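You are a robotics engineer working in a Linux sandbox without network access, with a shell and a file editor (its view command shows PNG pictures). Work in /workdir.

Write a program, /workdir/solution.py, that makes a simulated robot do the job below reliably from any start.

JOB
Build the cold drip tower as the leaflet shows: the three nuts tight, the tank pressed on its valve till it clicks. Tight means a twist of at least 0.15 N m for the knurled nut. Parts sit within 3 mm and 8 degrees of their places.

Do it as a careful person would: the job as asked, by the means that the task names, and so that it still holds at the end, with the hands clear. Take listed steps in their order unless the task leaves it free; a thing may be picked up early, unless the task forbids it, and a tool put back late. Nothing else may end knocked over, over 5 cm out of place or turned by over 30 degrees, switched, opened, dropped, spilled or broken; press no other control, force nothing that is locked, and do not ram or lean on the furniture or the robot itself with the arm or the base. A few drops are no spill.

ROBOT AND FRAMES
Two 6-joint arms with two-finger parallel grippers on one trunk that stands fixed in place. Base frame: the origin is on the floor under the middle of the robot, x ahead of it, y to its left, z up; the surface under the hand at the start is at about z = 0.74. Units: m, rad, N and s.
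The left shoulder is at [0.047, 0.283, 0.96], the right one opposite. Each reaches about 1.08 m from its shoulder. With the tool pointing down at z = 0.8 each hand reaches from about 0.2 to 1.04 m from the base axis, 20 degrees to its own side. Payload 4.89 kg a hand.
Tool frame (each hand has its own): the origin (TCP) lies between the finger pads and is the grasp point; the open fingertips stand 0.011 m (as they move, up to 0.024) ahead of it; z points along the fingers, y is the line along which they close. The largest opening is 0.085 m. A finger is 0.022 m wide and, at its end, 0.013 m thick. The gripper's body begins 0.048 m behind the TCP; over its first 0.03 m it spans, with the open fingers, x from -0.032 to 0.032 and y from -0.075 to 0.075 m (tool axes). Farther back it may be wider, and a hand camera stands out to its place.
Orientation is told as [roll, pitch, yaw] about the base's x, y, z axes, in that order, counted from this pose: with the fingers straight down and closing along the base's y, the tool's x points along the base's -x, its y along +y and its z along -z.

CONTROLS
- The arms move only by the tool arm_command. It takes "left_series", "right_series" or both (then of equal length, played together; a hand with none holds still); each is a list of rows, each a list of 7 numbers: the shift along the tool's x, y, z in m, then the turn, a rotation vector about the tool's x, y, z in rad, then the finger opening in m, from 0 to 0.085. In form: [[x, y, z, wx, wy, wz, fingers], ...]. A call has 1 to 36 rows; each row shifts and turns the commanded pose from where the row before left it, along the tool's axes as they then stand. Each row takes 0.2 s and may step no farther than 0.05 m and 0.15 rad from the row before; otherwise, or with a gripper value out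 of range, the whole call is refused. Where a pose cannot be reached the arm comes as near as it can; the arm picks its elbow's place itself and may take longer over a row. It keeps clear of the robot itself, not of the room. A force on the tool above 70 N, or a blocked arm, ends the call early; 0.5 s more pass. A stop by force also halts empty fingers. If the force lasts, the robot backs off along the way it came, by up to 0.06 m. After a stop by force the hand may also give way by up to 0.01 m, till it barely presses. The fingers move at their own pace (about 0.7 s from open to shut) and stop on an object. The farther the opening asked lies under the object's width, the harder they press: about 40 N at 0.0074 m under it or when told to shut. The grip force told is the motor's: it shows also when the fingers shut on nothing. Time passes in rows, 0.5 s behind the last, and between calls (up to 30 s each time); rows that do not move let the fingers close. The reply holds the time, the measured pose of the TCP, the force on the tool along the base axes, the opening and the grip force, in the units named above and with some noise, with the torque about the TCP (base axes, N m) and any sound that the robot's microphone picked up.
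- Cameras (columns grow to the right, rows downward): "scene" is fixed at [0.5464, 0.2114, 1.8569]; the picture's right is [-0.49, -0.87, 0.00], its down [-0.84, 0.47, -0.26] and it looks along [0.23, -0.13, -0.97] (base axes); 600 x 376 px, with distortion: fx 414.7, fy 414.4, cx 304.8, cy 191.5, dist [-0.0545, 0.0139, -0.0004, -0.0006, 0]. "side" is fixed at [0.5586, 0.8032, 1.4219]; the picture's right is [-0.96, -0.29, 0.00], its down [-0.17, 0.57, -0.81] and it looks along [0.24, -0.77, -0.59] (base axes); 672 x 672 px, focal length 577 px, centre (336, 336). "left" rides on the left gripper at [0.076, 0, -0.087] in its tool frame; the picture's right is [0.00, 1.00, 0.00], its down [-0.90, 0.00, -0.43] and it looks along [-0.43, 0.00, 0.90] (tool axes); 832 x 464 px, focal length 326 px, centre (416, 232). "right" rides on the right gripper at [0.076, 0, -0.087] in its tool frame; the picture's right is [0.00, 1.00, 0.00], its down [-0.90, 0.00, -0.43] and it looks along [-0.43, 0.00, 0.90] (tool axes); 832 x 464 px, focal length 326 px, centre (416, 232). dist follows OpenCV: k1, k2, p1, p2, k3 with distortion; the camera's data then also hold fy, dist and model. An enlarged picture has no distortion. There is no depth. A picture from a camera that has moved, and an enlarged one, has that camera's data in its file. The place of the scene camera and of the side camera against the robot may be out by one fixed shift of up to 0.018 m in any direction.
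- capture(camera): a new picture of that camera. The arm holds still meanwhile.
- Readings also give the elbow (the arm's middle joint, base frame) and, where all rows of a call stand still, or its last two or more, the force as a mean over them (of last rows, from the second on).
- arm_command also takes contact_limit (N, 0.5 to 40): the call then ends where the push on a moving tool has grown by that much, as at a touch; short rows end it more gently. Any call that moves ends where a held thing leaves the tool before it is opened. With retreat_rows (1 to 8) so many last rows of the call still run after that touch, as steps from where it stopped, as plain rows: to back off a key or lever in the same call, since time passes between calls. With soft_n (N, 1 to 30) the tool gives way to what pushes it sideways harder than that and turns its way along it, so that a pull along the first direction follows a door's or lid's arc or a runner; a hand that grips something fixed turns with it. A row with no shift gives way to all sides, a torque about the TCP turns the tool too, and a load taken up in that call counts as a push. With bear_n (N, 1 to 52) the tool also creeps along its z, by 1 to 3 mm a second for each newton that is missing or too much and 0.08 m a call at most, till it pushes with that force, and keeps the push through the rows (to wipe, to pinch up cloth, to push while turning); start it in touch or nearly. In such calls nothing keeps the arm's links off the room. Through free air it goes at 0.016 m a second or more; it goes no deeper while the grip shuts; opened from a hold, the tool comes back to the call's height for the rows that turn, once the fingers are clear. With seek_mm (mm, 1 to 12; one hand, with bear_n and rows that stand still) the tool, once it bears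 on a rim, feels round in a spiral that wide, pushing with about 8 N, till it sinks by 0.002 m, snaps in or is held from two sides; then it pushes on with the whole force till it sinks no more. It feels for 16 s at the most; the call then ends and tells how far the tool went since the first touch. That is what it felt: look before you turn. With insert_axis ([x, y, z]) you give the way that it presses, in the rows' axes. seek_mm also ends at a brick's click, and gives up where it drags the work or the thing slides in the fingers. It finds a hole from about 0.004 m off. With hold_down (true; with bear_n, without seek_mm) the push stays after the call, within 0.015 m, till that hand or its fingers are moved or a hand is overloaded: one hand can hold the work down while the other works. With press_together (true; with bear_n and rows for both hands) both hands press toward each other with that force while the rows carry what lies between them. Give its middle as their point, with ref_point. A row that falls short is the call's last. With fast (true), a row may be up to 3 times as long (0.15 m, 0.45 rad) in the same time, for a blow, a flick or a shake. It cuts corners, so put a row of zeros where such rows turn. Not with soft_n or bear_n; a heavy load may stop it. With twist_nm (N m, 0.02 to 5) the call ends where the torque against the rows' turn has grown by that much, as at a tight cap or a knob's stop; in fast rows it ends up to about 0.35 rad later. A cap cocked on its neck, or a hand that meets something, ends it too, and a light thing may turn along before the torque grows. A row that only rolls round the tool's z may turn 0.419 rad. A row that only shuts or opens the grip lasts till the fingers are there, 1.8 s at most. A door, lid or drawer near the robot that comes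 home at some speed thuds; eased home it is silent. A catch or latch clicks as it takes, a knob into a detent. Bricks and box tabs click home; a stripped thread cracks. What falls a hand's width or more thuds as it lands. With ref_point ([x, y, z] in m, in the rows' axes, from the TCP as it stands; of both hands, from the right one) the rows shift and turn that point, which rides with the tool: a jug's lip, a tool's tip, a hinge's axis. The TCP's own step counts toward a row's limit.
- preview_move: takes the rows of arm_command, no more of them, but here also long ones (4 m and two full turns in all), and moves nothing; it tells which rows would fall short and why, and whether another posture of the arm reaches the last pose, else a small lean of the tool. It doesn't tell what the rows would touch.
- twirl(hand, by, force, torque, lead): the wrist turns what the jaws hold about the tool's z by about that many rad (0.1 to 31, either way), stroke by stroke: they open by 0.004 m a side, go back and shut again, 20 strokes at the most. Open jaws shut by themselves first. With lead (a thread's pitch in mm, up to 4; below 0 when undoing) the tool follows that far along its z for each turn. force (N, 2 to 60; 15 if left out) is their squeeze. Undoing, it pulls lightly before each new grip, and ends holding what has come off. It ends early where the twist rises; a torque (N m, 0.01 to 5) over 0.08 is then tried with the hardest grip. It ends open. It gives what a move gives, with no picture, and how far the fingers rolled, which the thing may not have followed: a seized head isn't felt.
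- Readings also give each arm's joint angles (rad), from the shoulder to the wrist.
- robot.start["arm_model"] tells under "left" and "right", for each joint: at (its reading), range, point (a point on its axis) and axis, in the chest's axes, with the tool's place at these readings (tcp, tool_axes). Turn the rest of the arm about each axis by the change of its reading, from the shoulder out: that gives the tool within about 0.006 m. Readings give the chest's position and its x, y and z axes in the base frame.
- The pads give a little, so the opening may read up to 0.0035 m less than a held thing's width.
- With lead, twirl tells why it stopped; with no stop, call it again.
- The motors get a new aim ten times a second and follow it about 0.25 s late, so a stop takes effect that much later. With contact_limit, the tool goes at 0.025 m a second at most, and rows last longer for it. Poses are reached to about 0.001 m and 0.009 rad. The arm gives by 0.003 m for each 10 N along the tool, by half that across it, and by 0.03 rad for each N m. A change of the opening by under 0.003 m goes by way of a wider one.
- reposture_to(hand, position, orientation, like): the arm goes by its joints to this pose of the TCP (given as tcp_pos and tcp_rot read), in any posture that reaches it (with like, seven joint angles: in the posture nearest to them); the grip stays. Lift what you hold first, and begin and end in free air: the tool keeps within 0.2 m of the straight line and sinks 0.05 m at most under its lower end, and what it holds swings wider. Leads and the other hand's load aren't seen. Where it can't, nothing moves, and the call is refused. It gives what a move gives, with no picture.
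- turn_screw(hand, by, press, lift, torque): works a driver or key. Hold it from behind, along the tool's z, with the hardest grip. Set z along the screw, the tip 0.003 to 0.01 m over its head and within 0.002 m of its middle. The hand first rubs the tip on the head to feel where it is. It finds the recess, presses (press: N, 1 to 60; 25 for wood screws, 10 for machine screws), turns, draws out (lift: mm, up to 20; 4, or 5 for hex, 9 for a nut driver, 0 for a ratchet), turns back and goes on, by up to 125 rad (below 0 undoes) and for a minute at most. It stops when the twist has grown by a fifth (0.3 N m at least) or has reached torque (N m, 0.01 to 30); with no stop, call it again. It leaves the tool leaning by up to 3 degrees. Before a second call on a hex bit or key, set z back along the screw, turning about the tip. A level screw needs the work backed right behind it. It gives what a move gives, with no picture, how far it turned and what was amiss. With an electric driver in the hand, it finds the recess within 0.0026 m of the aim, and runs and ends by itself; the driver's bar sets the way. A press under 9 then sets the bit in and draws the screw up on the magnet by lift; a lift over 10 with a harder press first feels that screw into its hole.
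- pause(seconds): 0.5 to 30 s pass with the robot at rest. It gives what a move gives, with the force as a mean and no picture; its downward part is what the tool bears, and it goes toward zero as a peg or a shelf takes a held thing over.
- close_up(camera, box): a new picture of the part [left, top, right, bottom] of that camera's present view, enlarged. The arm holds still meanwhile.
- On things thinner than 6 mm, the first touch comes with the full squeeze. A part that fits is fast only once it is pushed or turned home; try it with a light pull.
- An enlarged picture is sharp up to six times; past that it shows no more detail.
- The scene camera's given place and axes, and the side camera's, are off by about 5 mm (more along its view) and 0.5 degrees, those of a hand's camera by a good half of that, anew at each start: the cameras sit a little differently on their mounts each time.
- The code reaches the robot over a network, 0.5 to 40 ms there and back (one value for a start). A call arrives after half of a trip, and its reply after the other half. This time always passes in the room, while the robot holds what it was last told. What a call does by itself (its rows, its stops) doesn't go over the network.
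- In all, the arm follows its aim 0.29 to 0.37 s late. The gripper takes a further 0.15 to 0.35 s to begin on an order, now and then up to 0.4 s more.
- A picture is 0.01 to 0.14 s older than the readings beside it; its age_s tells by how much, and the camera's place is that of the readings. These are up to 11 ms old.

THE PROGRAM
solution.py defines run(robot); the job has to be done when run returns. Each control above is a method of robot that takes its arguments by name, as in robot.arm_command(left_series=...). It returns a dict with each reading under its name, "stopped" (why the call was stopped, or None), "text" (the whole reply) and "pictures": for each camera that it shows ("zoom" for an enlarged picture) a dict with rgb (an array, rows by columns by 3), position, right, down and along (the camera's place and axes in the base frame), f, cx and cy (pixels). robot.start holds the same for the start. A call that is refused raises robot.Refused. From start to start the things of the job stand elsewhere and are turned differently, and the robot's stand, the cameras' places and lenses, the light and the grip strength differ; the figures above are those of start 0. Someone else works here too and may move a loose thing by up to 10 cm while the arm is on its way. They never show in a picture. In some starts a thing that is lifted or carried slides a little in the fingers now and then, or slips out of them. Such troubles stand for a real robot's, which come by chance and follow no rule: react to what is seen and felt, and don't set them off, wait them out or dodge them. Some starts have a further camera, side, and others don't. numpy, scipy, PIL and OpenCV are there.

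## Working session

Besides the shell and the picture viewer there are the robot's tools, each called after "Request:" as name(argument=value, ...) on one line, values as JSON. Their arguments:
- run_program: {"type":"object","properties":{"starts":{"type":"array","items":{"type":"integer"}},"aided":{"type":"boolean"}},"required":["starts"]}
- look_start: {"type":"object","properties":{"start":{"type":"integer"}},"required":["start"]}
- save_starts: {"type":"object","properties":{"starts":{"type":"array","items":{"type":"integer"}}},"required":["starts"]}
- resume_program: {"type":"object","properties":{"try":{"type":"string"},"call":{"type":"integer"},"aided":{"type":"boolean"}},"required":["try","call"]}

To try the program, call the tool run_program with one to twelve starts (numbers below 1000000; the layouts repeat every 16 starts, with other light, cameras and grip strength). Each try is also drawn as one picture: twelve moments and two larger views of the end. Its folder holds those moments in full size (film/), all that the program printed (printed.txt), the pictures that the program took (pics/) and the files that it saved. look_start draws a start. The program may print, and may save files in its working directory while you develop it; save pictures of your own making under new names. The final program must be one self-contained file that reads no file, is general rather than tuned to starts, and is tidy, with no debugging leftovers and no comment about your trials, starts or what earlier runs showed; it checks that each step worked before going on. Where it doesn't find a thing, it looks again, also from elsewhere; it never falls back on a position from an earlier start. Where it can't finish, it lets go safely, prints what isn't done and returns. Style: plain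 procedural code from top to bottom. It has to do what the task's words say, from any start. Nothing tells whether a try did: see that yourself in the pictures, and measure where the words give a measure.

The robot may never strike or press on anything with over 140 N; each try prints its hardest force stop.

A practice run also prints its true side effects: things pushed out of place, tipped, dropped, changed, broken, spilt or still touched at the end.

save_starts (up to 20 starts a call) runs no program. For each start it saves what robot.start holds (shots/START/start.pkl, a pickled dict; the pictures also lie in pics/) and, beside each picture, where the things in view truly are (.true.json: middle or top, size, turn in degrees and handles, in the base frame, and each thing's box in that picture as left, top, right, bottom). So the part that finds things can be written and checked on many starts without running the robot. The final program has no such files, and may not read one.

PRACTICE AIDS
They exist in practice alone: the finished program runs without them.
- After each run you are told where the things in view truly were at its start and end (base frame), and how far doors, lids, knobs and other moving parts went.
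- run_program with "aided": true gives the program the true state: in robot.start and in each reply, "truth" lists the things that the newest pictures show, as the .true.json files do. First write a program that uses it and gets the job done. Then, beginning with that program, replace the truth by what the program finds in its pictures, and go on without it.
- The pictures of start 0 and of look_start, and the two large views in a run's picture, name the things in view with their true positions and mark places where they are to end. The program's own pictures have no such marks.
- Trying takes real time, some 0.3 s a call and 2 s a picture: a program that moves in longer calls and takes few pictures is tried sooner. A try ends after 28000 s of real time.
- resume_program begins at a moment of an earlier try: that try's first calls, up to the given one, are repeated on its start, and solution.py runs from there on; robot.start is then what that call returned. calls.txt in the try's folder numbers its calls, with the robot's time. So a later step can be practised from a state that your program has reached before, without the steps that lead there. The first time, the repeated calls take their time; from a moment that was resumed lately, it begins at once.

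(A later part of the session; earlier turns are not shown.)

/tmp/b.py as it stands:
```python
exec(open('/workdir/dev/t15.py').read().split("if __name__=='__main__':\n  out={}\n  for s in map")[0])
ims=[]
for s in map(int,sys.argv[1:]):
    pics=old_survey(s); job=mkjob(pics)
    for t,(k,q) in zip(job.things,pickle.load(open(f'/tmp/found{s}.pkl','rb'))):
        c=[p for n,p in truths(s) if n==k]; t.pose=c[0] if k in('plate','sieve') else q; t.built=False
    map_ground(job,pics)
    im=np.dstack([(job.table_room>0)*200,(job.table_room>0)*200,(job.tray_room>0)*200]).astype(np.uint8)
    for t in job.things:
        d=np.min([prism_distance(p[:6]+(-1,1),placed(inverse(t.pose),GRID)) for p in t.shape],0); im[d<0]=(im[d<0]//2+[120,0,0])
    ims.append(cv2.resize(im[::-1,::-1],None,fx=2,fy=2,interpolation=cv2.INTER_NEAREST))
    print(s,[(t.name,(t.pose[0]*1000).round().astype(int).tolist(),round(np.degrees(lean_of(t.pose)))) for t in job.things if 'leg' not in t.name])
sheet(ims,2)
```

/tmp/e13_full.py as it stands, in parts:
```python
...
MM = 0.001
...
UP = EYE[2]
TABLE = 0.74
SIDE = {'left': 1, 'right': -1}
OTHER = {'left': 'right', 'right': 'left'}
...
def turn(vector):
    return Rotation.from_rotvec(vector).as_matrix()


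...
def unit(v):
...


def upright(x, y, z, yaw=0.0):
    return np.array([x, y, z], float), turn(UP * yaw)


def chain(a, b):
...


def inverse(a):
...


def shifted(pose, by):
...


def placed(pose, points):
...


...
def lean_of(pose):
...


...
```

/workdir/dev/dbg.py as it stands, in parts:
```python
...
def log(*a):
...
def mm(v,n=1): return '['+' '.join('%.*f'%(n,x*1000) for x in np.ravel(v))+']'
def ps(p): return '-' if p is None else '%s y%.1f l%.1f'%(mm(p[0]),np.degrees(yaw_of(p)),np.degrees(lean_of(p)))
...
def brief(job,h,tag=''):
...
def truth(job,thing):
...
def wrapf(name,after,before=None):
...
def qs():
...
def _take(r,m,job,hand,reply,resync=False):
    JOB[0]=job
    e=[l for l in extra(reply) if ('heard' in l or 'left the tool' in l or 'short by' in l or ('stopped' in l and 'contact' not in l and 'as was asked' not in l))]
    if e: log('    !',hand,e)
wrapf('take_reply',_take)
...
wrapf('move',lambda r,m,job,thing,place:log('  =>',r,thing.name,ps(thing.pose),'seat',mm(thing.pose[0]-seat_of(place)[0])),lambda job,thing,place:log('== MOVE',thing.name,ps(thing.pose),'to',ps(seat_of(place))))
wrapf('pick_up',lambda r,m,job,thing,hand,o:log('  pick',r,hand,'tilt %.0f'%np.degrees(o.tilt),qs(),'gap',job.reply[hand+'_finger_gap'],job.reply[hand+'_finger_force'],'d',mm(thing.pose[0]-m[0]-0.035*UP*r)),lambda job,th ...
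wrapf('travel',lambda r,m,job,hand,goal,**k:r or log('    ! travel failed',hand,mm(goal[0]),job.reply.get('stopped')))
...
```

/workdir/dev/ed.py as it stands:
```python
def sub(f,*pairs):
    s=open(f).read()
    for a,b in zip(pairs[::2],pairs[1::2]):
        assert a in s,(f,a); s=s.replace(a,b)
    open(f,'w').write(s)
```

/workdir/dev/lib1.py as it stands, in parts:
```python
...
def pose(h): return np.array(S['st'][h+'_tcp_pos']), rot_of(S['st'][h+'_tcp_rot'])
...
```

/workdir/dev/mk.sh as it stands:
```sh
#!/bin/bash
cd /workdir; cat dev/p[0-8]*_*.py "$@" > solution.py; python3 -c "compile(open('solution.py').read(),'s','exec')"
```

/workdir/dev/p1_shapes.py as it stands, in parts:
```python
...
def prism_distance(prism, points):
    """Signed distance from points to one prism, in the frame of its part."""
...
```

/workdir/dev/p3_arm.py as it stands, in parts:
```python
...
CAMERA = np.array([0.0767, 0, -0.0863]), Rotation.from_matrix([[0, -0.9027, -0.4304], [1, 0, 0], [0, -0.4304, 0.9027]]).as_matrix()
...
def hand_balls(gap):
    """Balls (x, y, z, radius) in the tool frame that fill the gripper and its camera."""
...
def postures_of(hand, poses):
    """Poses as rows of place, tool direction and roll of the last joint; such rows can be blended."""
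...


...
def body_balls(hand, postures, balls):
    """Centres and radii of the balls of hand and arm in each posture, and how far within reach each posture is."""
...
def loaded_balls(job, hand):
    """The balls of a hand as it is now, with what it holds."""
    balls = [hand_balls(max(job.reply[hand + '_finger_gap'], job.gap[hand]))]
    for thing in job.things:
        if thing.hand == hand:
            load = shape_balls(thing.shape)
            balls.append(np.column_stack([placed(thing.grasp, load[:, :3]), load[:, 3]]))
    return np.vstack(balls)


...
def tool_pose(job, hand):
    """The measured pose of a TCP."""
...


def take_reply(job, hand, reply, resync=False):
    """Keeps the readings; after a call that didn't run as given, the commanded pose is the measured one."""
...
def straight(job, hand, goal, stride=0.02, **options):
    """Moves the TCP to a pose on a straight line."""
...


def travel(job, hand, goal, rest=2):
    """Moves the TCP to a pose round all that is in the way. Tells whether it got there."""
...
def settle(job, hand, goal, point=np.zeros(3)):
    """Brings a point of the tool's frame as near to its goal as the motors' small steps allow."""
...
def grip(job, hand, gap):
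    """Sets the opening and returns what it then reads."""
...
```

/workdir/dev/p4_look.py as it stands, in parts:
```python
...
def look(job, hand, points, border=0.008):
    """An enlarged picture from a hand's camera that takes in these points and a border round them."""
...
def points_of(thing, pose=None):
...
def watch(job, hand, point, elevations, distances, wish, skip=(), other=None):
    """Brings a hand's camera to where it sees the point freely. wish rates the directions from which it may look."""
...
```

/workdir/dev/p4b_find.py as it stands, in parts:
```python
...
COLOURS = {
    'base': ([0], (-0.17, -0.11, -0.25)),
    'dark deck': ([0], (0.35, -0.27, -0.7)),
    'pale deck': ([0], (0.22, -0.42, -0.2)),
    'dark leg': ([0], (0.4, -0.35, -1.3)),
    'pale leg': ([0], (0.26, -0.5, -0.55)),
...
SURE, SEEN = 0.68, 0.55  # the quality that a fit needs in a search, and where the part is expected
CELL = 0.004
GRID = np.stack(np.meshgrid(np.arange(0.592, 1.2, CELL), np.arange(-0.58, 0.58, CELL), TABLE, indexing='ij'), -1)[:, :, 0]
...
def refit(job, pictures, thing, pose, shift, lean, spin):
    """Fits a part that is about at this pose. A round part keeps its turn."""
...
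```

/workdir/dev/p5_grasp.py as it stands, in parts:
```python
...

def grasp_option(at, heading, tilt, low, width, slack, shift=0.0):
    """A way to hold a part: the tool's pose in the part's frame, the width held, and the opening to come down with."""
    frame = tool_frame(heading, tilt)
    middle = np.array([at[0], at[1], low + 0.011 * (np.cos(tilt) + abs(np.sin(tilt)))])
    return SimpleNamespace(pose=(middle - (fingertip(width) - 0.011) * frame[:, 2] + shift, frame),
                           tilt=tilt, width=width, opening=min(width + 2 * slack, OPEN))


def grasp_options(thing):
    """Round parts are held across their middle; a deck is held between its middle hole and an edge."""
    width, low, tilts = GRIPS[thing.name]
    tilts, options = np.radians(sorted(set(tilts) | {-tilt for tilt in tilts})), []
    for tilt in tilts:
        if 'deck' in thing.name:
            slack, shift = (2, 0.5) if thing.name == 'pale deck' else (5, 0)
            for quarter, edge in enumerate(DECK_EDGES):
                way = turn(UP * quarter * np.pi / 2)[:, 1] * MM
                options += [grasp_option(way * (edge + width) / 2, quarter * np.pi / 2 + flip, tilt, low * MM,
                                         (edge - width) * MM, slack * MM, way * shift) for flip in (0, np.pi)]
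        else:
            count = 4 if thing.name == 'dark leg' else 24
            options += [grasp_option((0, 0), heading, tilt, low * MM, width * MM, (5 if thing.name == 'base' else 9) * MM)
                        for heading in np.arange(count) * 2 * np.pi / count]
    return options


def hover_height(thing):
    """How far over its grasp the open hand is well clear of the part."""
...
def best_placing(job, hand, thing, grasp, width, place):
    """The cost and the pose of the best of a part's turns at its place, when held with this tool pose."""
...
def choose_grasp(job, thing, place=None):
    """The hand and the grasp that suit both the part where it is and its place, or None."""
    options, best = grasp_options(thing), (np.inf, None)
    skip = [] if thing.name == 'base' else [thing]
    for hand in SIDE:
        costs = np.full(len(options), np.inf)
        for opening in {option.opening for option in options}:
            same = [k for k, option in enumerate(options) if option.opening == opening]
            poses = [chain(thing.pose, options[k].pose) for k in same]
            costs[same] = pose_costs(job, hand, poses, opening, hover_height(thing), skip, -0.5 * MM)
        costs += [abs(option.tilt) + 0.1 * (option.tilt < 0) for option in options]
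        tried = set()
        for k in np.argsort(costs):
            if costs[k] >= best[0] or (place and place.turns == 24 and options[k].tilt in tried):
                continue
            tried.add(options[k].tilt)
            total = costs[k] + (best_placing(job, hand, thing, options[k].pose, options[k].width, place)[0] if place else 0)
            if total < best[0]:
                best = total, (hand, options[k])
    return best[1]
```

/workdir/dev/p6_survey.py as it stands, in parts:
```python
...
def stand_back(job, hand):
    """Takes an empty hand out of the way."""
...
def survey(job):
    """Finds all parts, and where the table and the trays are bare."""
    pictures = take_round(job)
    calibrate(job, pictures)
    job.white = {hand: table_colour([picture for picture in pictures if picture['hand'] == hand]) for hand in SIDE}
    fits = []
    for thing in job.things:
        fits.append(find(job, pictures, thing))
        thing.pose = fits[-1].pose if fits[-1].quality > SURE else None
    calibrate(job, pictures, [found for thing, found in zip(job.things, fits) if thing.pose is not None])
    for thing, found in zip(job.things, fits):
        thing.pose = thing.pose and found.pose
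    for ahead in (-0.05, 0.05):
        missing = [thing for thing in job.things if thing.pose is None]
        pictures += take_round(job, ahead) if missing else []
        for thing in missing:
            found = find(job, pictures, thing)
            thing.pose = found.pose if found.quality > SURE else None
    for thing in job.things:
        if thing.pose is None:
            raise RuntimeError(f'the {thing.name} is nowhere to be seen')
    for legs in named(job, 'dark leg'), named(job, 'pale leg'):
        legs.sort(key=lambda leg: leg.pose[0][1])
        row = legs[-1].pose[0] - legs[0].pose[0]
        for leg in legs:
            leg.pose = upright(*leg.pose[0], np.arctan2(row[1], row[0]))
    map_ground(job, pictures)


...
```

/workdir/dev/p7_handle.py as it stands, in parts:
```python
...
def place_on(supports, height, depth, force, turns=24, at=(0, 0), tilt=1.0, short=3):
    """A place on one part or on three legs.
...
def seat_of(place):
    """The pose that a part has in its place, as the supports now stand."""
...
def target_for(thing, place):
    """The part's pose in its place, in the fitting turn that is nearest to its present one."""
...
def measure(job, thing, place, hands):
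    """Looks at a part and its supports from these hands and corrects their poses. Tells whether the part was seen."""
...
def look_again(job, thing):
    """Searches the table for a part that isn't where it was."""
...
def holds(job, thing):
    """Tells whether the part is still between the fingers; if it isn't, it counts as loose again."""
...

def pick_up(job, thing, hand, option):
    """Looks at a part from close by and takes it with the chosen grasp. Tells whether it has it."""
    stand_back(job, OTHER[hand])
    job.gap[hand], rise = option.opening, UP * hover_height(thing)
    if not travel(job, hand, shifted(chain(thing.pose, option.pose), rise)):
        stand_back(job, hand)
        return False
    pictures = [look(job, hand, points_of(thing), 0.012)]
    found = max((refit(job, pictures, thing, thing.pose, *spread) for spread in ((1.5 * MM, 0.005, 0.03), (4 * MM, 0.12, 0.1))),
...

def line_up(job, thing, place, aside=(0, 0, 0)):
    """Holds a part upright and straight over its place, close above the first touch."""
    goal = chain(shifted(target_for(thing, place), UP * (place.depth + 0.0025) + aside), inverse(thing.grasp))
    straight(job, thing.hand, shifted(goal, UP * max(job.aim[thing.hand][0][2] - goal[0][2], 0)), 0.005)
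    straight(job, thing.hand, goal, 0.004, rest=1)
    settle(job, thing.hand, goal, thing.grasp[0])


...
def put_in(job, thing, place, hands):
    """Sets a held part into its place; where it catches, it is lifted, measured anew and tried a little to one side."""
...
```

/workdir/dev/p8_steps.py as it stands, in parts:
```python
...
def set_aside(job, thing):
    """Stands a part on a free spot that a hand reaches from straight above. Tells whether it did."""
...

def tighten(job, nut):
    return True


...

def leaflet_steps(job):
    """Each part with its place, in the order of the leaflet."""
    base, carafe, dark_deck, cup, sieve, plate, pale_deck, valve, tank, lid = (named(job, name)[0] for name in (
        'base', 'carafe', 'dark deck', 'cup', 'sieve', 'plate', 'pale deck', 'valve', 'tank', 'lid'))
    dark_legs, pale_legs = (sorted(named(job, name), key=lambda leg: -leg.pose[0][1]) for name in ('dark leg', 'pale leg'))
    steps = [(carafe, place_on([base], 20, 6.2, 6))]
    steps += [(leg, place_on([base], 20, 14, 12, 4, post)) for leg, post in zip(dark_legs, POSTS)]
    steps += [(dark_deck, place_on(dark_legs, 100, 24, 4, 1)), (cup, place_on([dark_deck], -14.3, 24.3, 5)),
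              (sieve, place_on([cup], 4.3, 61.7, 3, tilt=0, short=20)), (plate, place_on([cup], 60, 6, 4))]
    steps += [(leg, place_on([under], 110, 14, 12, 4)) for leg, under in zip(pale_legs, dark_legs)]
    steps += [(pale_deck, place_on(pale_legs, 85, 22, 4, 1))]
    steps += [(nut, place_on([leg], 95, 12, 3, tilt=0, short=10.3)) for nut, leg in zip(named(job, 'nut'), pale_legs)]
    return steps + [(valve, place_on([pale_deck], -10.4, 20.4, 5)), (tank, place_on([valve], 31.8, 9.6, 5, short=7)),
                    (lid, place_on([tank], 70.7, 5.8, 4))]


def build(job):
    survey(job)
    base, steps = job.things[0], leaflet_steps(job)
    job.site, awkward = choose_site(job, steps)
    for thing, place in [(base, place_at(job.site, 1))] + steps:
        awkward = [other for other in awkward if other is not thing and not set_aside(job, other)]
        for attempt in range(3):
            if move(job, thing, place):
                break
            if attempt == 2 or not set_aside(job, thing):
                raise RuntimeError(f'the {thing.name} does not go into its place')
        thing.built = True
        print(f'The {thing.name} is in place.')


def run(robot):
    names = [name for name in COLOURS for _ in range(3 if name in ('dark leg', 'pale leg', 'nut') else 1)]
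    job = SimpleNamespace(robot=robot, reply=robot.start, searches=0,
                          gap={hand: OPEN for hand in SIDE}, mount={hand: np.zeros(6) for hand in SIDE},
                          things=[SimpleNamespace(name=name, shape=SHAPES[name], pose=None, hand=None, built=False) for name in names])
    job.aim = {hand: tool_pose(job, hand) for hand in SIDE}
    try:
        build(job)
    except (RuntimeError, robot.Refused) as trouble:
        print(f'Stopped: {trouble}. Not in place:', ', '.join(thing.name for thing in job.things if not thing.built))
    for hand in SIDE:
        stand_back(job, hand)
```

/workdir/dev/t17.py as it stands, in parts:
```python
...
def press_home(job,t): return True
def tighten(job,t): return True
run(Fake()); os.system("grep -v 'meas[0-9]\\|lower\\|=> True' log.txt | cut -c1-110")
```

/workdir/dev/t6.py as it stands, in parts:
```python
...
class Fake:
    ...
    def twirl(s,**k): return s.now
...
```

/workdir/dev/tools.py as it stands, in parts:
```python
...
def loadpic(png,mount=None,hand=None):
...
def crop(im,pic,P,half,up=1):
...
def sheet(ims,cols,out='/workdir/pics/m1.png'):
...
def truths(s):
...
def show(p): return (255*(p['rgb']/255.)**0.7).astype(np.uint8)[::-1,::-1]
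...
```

View /workdir/pics/m1.png

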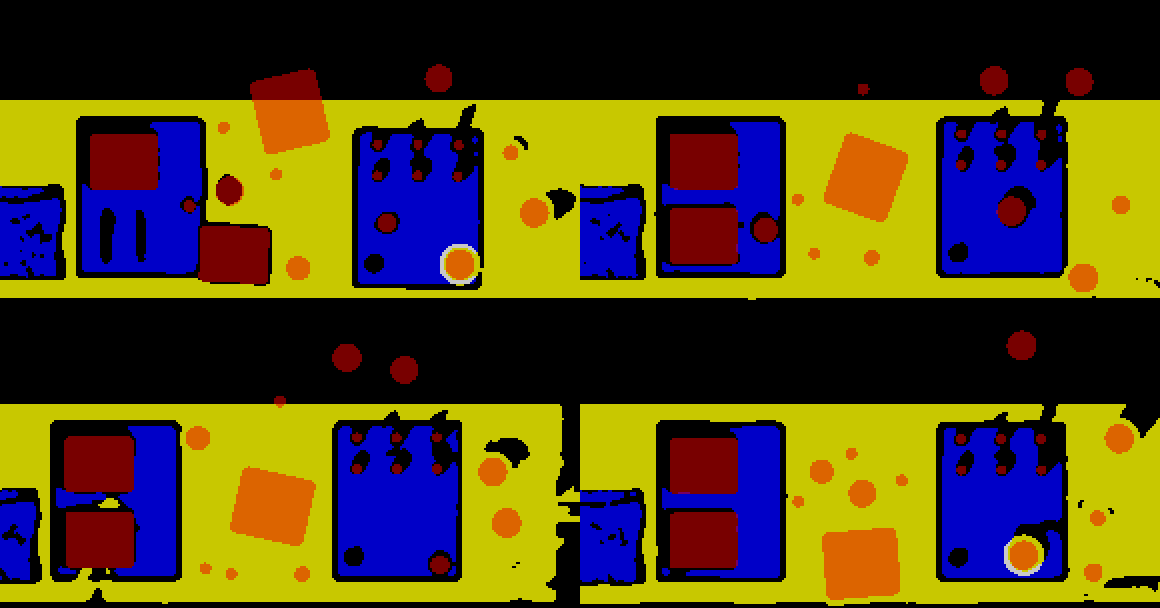

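```bash
cd /workdir; cat > /tmp/e.py <<'EOF'
import sys; sys.path.insert(0,'/workdir/dev')
from ed import sub
sub('dev/p6_survey.py','''    for thing in job.things:
        if thing.pose[0][2] < TABLE + 2.5 * MM:
            local = placed(inverse(thing.pose), GRID)
            table |= np.min([prism_distance(prism[:6] + (-1, 1), local) for prism in thing.shape], 0) < 0.012
    table &= GRID[..., 0] < 1.0
''','''    trays = np.zeros(tray.shape, np.uint8)
    for border in cv2.findContours(ndimage.binary_opening(tray, iterations=2).astype(np.uint8), cv2.RETR_EXTERNAL, cv2.CHAIN_APPROX_NONE)[0]:
        if cv2.contourArea(border) * CELL ** 2 > 0.003:
            cv2.fillConvexPoly(trays, np.round(cv2.boxPoints(cv2.minAreaRect(border))).astype(np.int32), 1)
    for thing in job.things:
        if thing.pose[0][2] < TABLE + 0.012:
            local = placed(inverse(thing.pose), GRID)
            table |= np.min([prism_distance(prism[:6] + (-1, 1), local) for prism in thing.shape], 0) < 0.012
    table &= (GRID[..., 0] < 1.0) & ~ndimage.binary_dilation(trays, iterations=2)
''')
sub('dev/p5_grasp.py','''            options += [grasp_option((0, 0), heading, tilt, low * MM, width * MM, (5 if thing.name == 'base' else 9) * MM)
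                        for heading in np.arange(count) * 2 * np.pi / count]
''','''            shifts = (0, min(0.3 * width, 8) * MM) if tilt > 0.9 else (0,)
            options += [grasp_option((0, 0), heading, tilt, low * MM, width * MM, (5 if thing.name == 'base' else 9) * MM,
                                     -shift * turn(UP * heading)[:, 0])
                        for heading in np.arange(count) * 2 * np.pi / count for shift in shifts]
''',"shift=0.0):","shift):","tilt=tilt, width=width,","tilt=tilt, cost=abs(tilt) + 0.1 * (tilt < 0) + 100 * np.linalg.norm(shift), width=width,",
"costs += [abs(option.tilt) + 0.1 * (option.tilt < 0) for option in options]","costs += [option.cost for option in options]")
EOF
python3 /tmp/e.py; python3 /tmp/b.py 10 3 4 13 1 2 5 6 >/dev/null; (python3 dev/t16.py 0 1 2 3 4 5 6 7 & python3 dev/t16.py 8 9 10 11 12 13 14 15; wait) | sort -n
```

```text
0 [748.  44. 740.] [('sieve', 695, -1), ('nut', 704, 61), ('cup', 1045, -65)] 4s
1 [784. 116. 740.] [('plate', 803, 190)] 4s
2 [760.  68. 740.] [('plate', 683, 87), ('cup', 1099, -274)] 4s
3 [724. -52. 740.] [('valve', 683, -5)] 6s
4 [784. 116. 740.] [] 2s
5 [760.  80. 740.] [] 2s
6 [736. -40. 740.] [('cup', 683, -77), ('nut', 706, -3)] 4s
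7 [736.  56. 740.] [] 2s
8 [736. 176. 740.] [('plate', 676, 207)] 5s
9 [736. -16. 740.] [('lid', 673, -41)] 4s
10 [676. -28. 740.] [('plate', 661, -19), ('pale deck', 671, 110)] 5s
11 [736.  56. 740.] [] 3s
12 [760.  68. 740.] [] 5s
13 [688. -16. 740.] [('lid', 1115, -305)] 5s
14 [748. -40. 740.] [('carafe', 673, -64)] 5s
15 [760.  80. 740.] [('nut', 721, 21)] 3s
```

View /workdir/pics/m1.png

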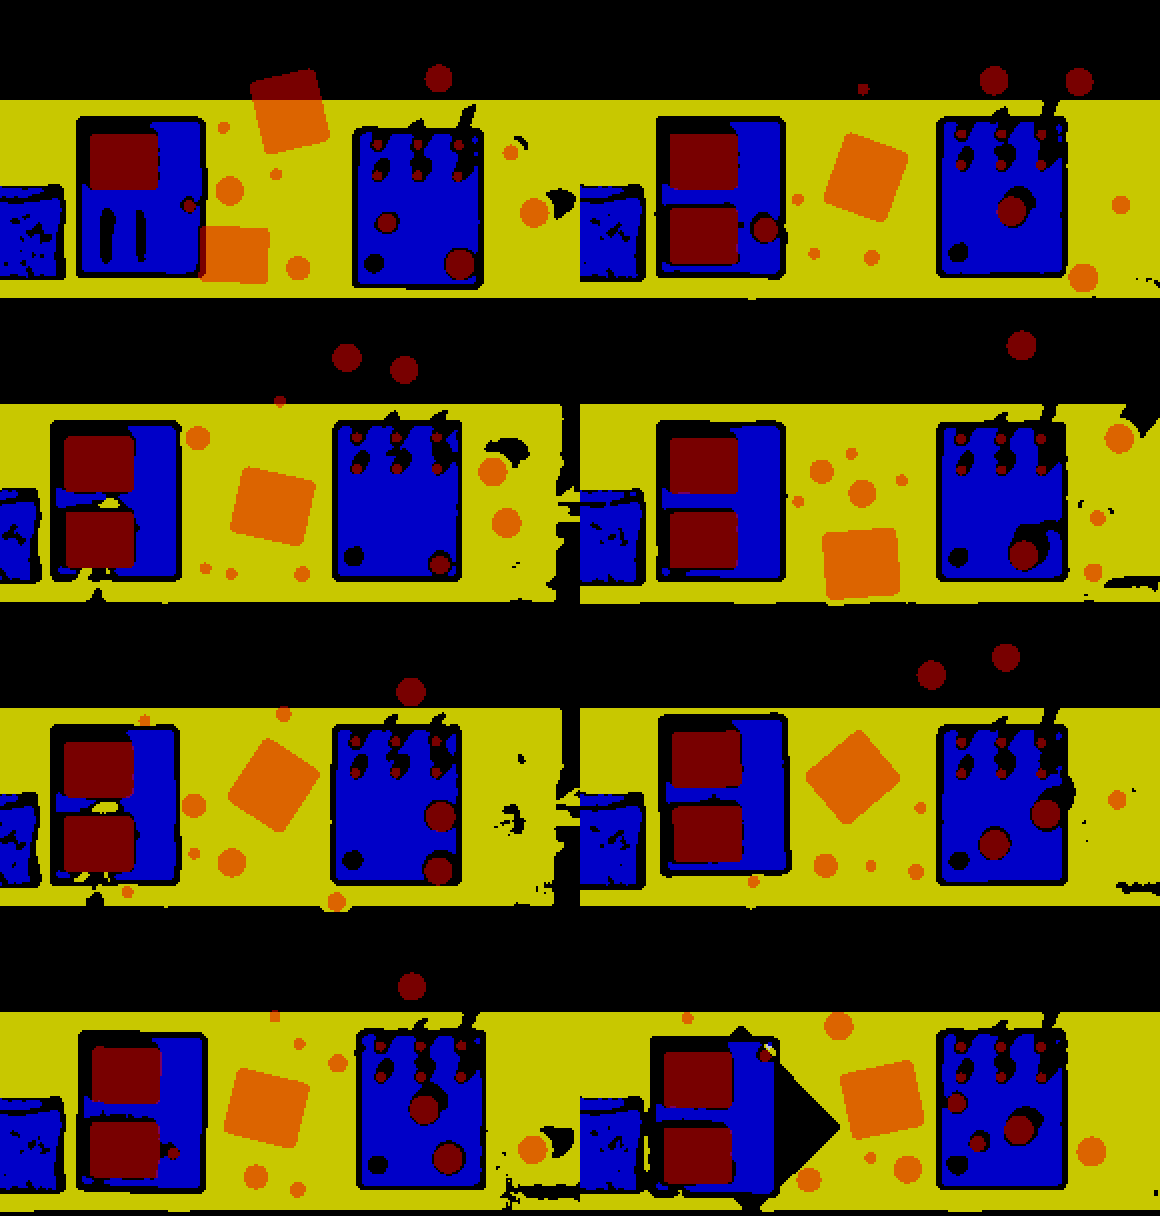

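```bash
cd /workdir; cat > /tmp/e.py <<'EOF'
import sys; sys.path.insert(0,'/workdir/dev')
from ed import sub
sub('dev/p6_survey.py','np.round(cv2.boxPoints(cv2.minAreaRect(border))).astype(np.int32)','cv2.convexHull(border)')
EOF
python3 /tmp/e.py; cat > /tmp/c.py <<'EOF'
exec(open('/workdir/dev/tools.py').read())
fs=sorted(glob.glob('/workdir/runs/022_start27/pics/*right.png')); print(fs[:8])
ims=[]
tr=dict(truths(11)); print(tr['valve'][0])
for f in fs[1:5]:
    p=loadpic(f); im=cv2.resize(show(p)[::-1,::-1],None,fx=3,fy=3,interpolation=cv2.INTER_CUBIC)
    ims+= [crop(im,p,[0.67,-0.085,0.75],140,3),crop(im,p,tr['valve'][0]+0.02*UP,140,3)]
sheet(ims,4)
EOF
python3 /tmp/c.py
```

```text
['/workdir/runs/022_start27/pics/000_right.png', '/workdir/runs/022_start27/pics/015_right.png', '/workdir/runs/022_start27/pics/017_right.png', '/workdir/runs/022_start27/pics/020_right.png', '/workdir/runs/022_start27/pics/022_right.png', '/workdir/runs/022_start27/pics/355_right.png', '/workdir/runs/022_start27/pics/357_right.png', '/workdir/runs/022_start27/pics/359_right.png']
[ 0.904 -0.304  0.74 ]
```

View /workdir/pics/m1.png

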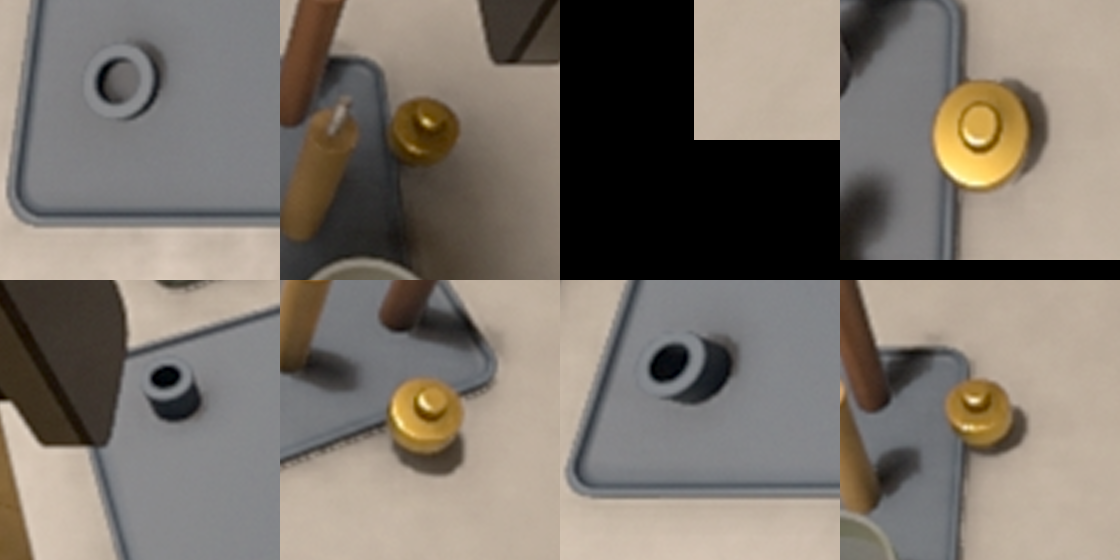

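```bash
cd /workdir; cat > /tmp/e.py <<'EOF'
import sys; sys.path.insert(0,'/workdir/dev')
from ed import sub
s=open('dev/p7_handle.py').read()
a=s.index('def pick_up'); b=s.index('def line_up')
s=s[:a]+'''def hover_over(job, thing, hand, option):
    """Brings the open hand over a part and looks at it from there. Tells whether it is where it was thought to be."""
    stand_back(job, OTHER[hand])
    job.gap[hand] = option.opening
    if not travel(job, hand, shifted(chain(thing.pose, option.pose), UP * hover_height(thing))):
        stand_back(job, hand)
        thing.barred.append(chain(thing.pose, option.pose))
        return False
    pictures = [look(job, hand, points_of(thing), 0.012)]
    found = max((refit(job, pictures, thing, thing.pose, *spread) for spread in ((1.5 * MM, 0.005, 0.03), (4 * MM, 0.12, 0.1))),
                key=lambda one: one.quality - 0.04 * (lean_of(one.pose) > 0.01))
    if found.quality < SEEN:
        look_again(job, thing)
        return False
    thing.pose = found.pose
    return True


def pick_up(job, thing, hand, option):
    """Takes the part that the hand hovers over. Tells whether it has it."""
    rest, goal, rise = thing.pose, chain(thing.pose, option.pose), UP * hover_height(thing)
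    straight(job, hand, shifted(goal, rise), rest=1)
    if not straight(job, hand, shifted(goal, 0.007 * UP), 0.005, rest=1, contact_limit=4):
        settle(job, hand, shifted(goal, 0.007 * UP))
        straight(job, hand, shifted(job.aim[hand], -0.007 * UP), 0.002, contact_limit=3)
    if tool_pose(job, hand)[0][2] > goal[0][2] + 0.003:
        thing.barred.append(goal)
    elif abs(grip(job, hand, option.width - 0.011) + 0.002 - option.width) < 0.0045:
        thing.hand, thing.width, thing.grasp = hand, option.width, chain(inverse(tool_pose(job, hand)), rest)
        thing.grasp[0][1] = inverse(option.pose)[0][1]
        straight(job, hand, shifted(job.aim[hand], 0.035 * UP), 0.005, rest=2)
        if holds(job, thing):
            return True
        thing.pose = rest
    grip(job, hand, option.opening)
    straight(job, hand, shifted(goal, rise), 0.008)
    return False


def let_go(job, thing):
    """Opens the fingers and lifts them clear."""
    hand, thing.hand = thing.hand, None
    grip(job, hand, thing.width + (0.005 if thing.name in ('sieve', 'pale deck') else 0.009))
    straight(job, hand, shifted(job.aim[hand], UP * hover_height(thing)), 0.008, rest=1)


def second_view(job, hand, goal, rise, joint):
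    """Brings the other hand's camera to look at a joint from the side, clear of the hand's way down to its goal.

    Returns the hands whose cameras see the joint.
    """
    own = unit((chain(goal, CAMERA)[0] - joint) * [1, 1, 0])
    lifts = postures_of(hand, [shifted(goal, UP * rise * k) for k in (0, 0.5, 1)])
    centres, radii, _ = body_balls(hand, lifts, hand_balls(job.gap[hand] + 0.02))
    there = watch(job, OTHER[hand], joint, (12, 22), (0.28, 0.34), lambda way: np.linalg.norm(np.cross(way, own), axis=1),
                  other=(centres.reshape(-1, 3), np.tile(radii, 3)))
    return [hand, OTHER[hand]] if there else [hand]


def bring_over(job, thing, place):
    """Carries a part to just over its place and measures it there. Returns the hands whose cameras see it, or None."""
    hand = thing.hand
    for _ in range(3):
        place.pose = seat_of(place)
        cost, pose = best_placing(job, hand, thing, inverse(thing.grasp), thing.width, place)
        goal, hands = chain(pose, inverse(thing.grasp)), [hand]
        stand_back(job, OTHER[hand])
        if cost == np.inf or not travel(job, hand, shifted(goal, UP * (place.depth + 0.014))) or not holds(job, thing):
            return None
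        if place.supports:
            hands = second_view(job, hand, goal, max(place.depth + 0.03, hover_height(thing)), pose[0] + UP * (place.depth + 0.005))
        if measure(job, thing, place, hands) and lean_of(thing.pose) < 0.09:
            return hands
    return None


'''+s[b:]
s=s.rstrip('\n')+'''


def sits(thing, place):
    return np.linalg.norm(thing.pose[0] - seat_of(place)[0]) < (0.003 if place.supports else 0.008) and lean_of(thing.pose) < 0.08


def press_home(job, tank):
    """Presses the tank on the valve till it clicks. Tells whether it did."""
    for force in (12, 22, 32):
        straight(job, tank.hand, shifted(job.aim[tank.hand], -0.012 * UP), 0.001, rest=1, contact_limit=force)
        if tank.name in job.clicked:
            return True
    return False


def move(job, thing, place):
    """Takes a part to a place and checks that it sits there. Tells whether it does."""
    for _ in range(7):
        if not holds(job, thing):
            place.pose = seat_of(place)
            choice = choose_grasp(job, thing, place)
            if choice is None:
                return False
            if not hover_over(job, thing, *choice):
                continue
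            if place.supports and sits(thing, place):
                return True
            if not pick_up(job, thing, *choice):
                continue
        hands = bring_over(job, thing, place)
        if hands and put_in(job, thing, place, hands):
            if thing.name == 'tank' and place.supports:
                press_home(job, thing)
            let_go(job, thing)
            thing.pose = target_for(thing, place)
            if measure(job, thing, place, hands) and sits(thing, place):
                return True
        elif holds(job, thing):
            return False
        else:
            look_again(job, thing)
    return False


def tighten(job, nut, leg):
    """Screws a nut that sits on a leg's stud down on the deck. Tells whether it is tight there."""
    place = place_on([leg], 95, 0, 3, tilt=0)
    for _ in range(4):
        place.pose = nut.pose = upright(*nut.pose[0])
        choice = choose_grasp(job, nut, place)
        if choice is None:
            return False
        hand, option = choice
        goal, rise = chain(nut.pose, option.pose), hover_height(nut)
        stand_back(job, OTHER[hand])
        job.gap[hand] = option.opening
        if not travel(job, hand, shifted(goal, UP * rise)):
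            nut.barred.append(goal)
            continue
        straight(job, hand, goal, 0.005, rest=1, contact_limit=4)
        settle(job, hand, goal)
        take_reply(job, hand, job.robot.twirl(hand=hand, by=20, force=20, torque=0.22, lead=1.0), resync=True)
        tight, sunk = 'twist' in job.reply['text'], goal[0][2] - job.aim[hand][0][2]
        straight(job, hand, shifted(job.aim[hand], UP * rise), 0.008, rest=1)
        nut.pose = shifted(nut.pose, -UP * sunk)
        if measure(job, nut, place, second_view(job, hand, job.aim[hand], 0, nut.pose[0] + 0.008 * UP)) and tight and sits(nut, place):
            return True
    return False


'''
open('dev/p7_handle.py','w').write(s)
s=open('dev/p8_steps.py').read()
a=s.index('def tighten'); b=s.index('def leaflet_steps')
s=s[:a]+s[b:]
open('dev/p8_steps.py','w').write(s)
sub('dev/p8_steps.py','place_on([cup], 4.3, 61.7, 3, tilt=0, short=20)','place_on([cup], 4.3, 61.7, 3, tilt=0.55, short=20)',
'place_on([leg], 95, 12, 3, tilt=0, short=10.3)','place_on([leg], 102, 5, 3, short=3.7)',
'''        thing.built = True
''','''        if thing.name == 'nut' and not tighten(job, thing, place.supports[0]):
            raise RuntimeError('a nut does not come tight')
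        thing.built = True
''','pose=None, hand=None, built=False)','pose=None, hand=None, built=False, barred=[])','searches=0,','searches=0, clicked=set(),',
'''    for hand in SIDE:
        stand_back(job, hand)
''','''    for thing in job.things:
        if holds(job, thing):
            straight(job, thing.hand, shifted(job.aim[thing.hand], UP * (TABLE - 0.01 - thing.pose[0][2])), 0.004, contact_limit=3)
            let_go(job, thing)
    for hand in SIDE:
        stand_back(job, hand)
''','''            if attempt == 2 or not set_aside(job, thing):''','''            if not set_aside(job, thing) or attempt == 2:''')
sub('dev/p3_arm.py','''        if thing.hand == hand:
            thing.pose = chain(now, thing.grasp)
''','''        if thing.hand == hand:
            thing.pose = chain(now, thing.grasp)
            if 'click' in reply['text']:
                job.clicked.add(thing.name)
''')
sub('dev/p5_grasp.py','''        costs += [option.cost for option in options]
''','''        costs += [option.cost for option in options]
        for at, frame in thing.barred:
            if np.linalg.norm(at - thing.pose[0]) < 0.15:
                costs += [2 * (frame[:, 1] @ thing.pose[1] @ option.pose[1][:, 1]) ** 4 for option in options]
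''')
sub('dev/dbg.py',"wrapf('pick_up',","wrapf('hover_over',lambda r,m,job,thing,hand,o:log('  hover',r,qs(),'d',mm(thing.pose[0]-m[0]),'l%.1f'%np.degrees(lean_of(thing.pose)),truth(job,thing)),lambda job,thing,hand,o:thing.pose)\nwrapf('pick_up',",
",'d',mm(thing.pose[0]-m[0]-0.035*UP*r)),","),","    if e: log('    !',hand,e)","    if 'fingers rolled' in reply['text'] or (job.things[7].hand and 'contact' in reply['text'] or 'as was asked' in reply['text'] and job.things[11].hand): brief(job,hand,'TW')\n    elif e: log('    !',hand,e)")
sub('dev/dbg.py',"(job.things[7].hand and 'contact' in reply['text'] or 'as was asked' in reply['text'] and job.things[11].hand)","('as was asked' in reply['text'] and job.things[11].hand)")
sub('dev/t17.py','def tighten(job,t): return True','def tighten(job,t,l): return True')
EOF
python3 /tmp/e.py; dev/mk.sh dev/dbg.py; head -c 1500 dev/t6.py; python3 -c "
exec(open('/workdir/dev/tools.py').read())
print([name for name in COLOURS for _ in range(3 if name in ('dark leg', 'pale leg', 'nut') else 1)][11])"; python3 dev/t17.py 7 /workdir/runs/021_start23/survey.pkl | tail -30
```

```text
exec(open('/workdir/solution.py').read())
import json,glob
st=pickle.load(open('/workdir/shots/0/start.pkl','rb'))
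class Fake:
    Refused=ValueError
    def __init__(s): s.start=dict(st,truth=json.load(open('/workdir/shots/0/pics/000_side.true.json'))['things']); s.now=dict(s.start); s.t=0
    def arm_command(s,left_series=None,right_series=None,**k):
        for h,rows in (('left',left_series),('right',right_series)):
            if rows is None: continue
            assert 1<=len(rows)<=36
            p=np.array(s.now[h+'_tcp_pos']); R=Rotation.from_euler('xyz',s.now[h+'_tcp_rot']).as_matrix()@FINGERS_DOWN
            for r in rows:
                assert np.linalg.norm(r[:3])<=0.05 and np.linalg.norm(r[3:6])<=0.15,r
                p=p+R@r[:3]; R=R@turn(r[3:6])
            s.now=dict(s.now,text='',stopped=None); s.now[h+'_tcp_pos']=np.round(p,5).tolist(); s.now[h+'_tcp_rot']=Rotation.from_matrix(R@FINGERS_DOWN).as_euler('xyz').tolist(); s.now[h+'_finger_gap']=rows[-1][6]
            s.now['time_s']+=0.2*len(rows)+0.5
        return s.now
    def capture(s,camera): return dict(s.now,truth=[],pictures=st['pictures'])
    def close_up(s,camera,box): return dict(s.now,truth=[],pictures={'zoom':st['pictures'][camera]})
    def twirl(s,**k): return s.now
for v in (0,64):
    os.makedirs('/tmp/f_start%d'%v,exist_ok=True); os.chdir('/tmp/f_start%d'%v); open('log.txt','w')
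    _t=tell
    def tell(job,name,cams=(),near=None): return upright(0.772,0.075,0.74,-np.pi/2) if name=='bastank
 481   hover True v90 v90 d [0.0 0.0 0.0] l3.2 
 488   pick True right tilt 15  gap 0.03 0.0
 504   STATE 399 tank
 504 == MOVE tank [1091.3 -157.8 740.7] y0.3 l0.9 to [736.0 56.0 976.4] y45.0 l0.0
 512   hover True t90 t90 d [0.0 0.0 0.0] l0.9 
 520   pick True right tilt 57  gap 0.056 0.0
 536   STATE 422 lid
 536 == MOVE lid [891.7 -393.5 740.1] y0.0 l2.1 to [736.0 56.0 1047.1] y15.0 l0.0
 543   hover True l90 l90 d [0.0 0.0 0.0] l2.1 
 550   pick True right tilt 15  gap 0.012 0.0
 571 END cpu 37
The base is in place.
The carafe is in place.
The dark leg is in place.
The dark leg is in place.
The dark leg is in place.
The dark deck is in place.
The cup is in place.
The sieve is in place.
The plate is in place.
The pale leg is in place.
The pale leg is in place.
The pale leg is in place.
The pale deck is in place.
The nut is in place.
The nut is in place.
The nut is in place.
The valve is in place.
The tank is in place.
The lid is in place.
```

```bash
cd /workdir; cat > dev/x1.py <<'EOF'
_t=tighten
def tighten(job,nut,leg):
    log('== TIGHTEN'); r=_t(job,nut,leg); log('  => tighten',r,'base',ps(job.things[0].pose)); return True
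EOF
dev/mk.sh dev/dbg.py dev/x1.py
```

```text
(no output)
```

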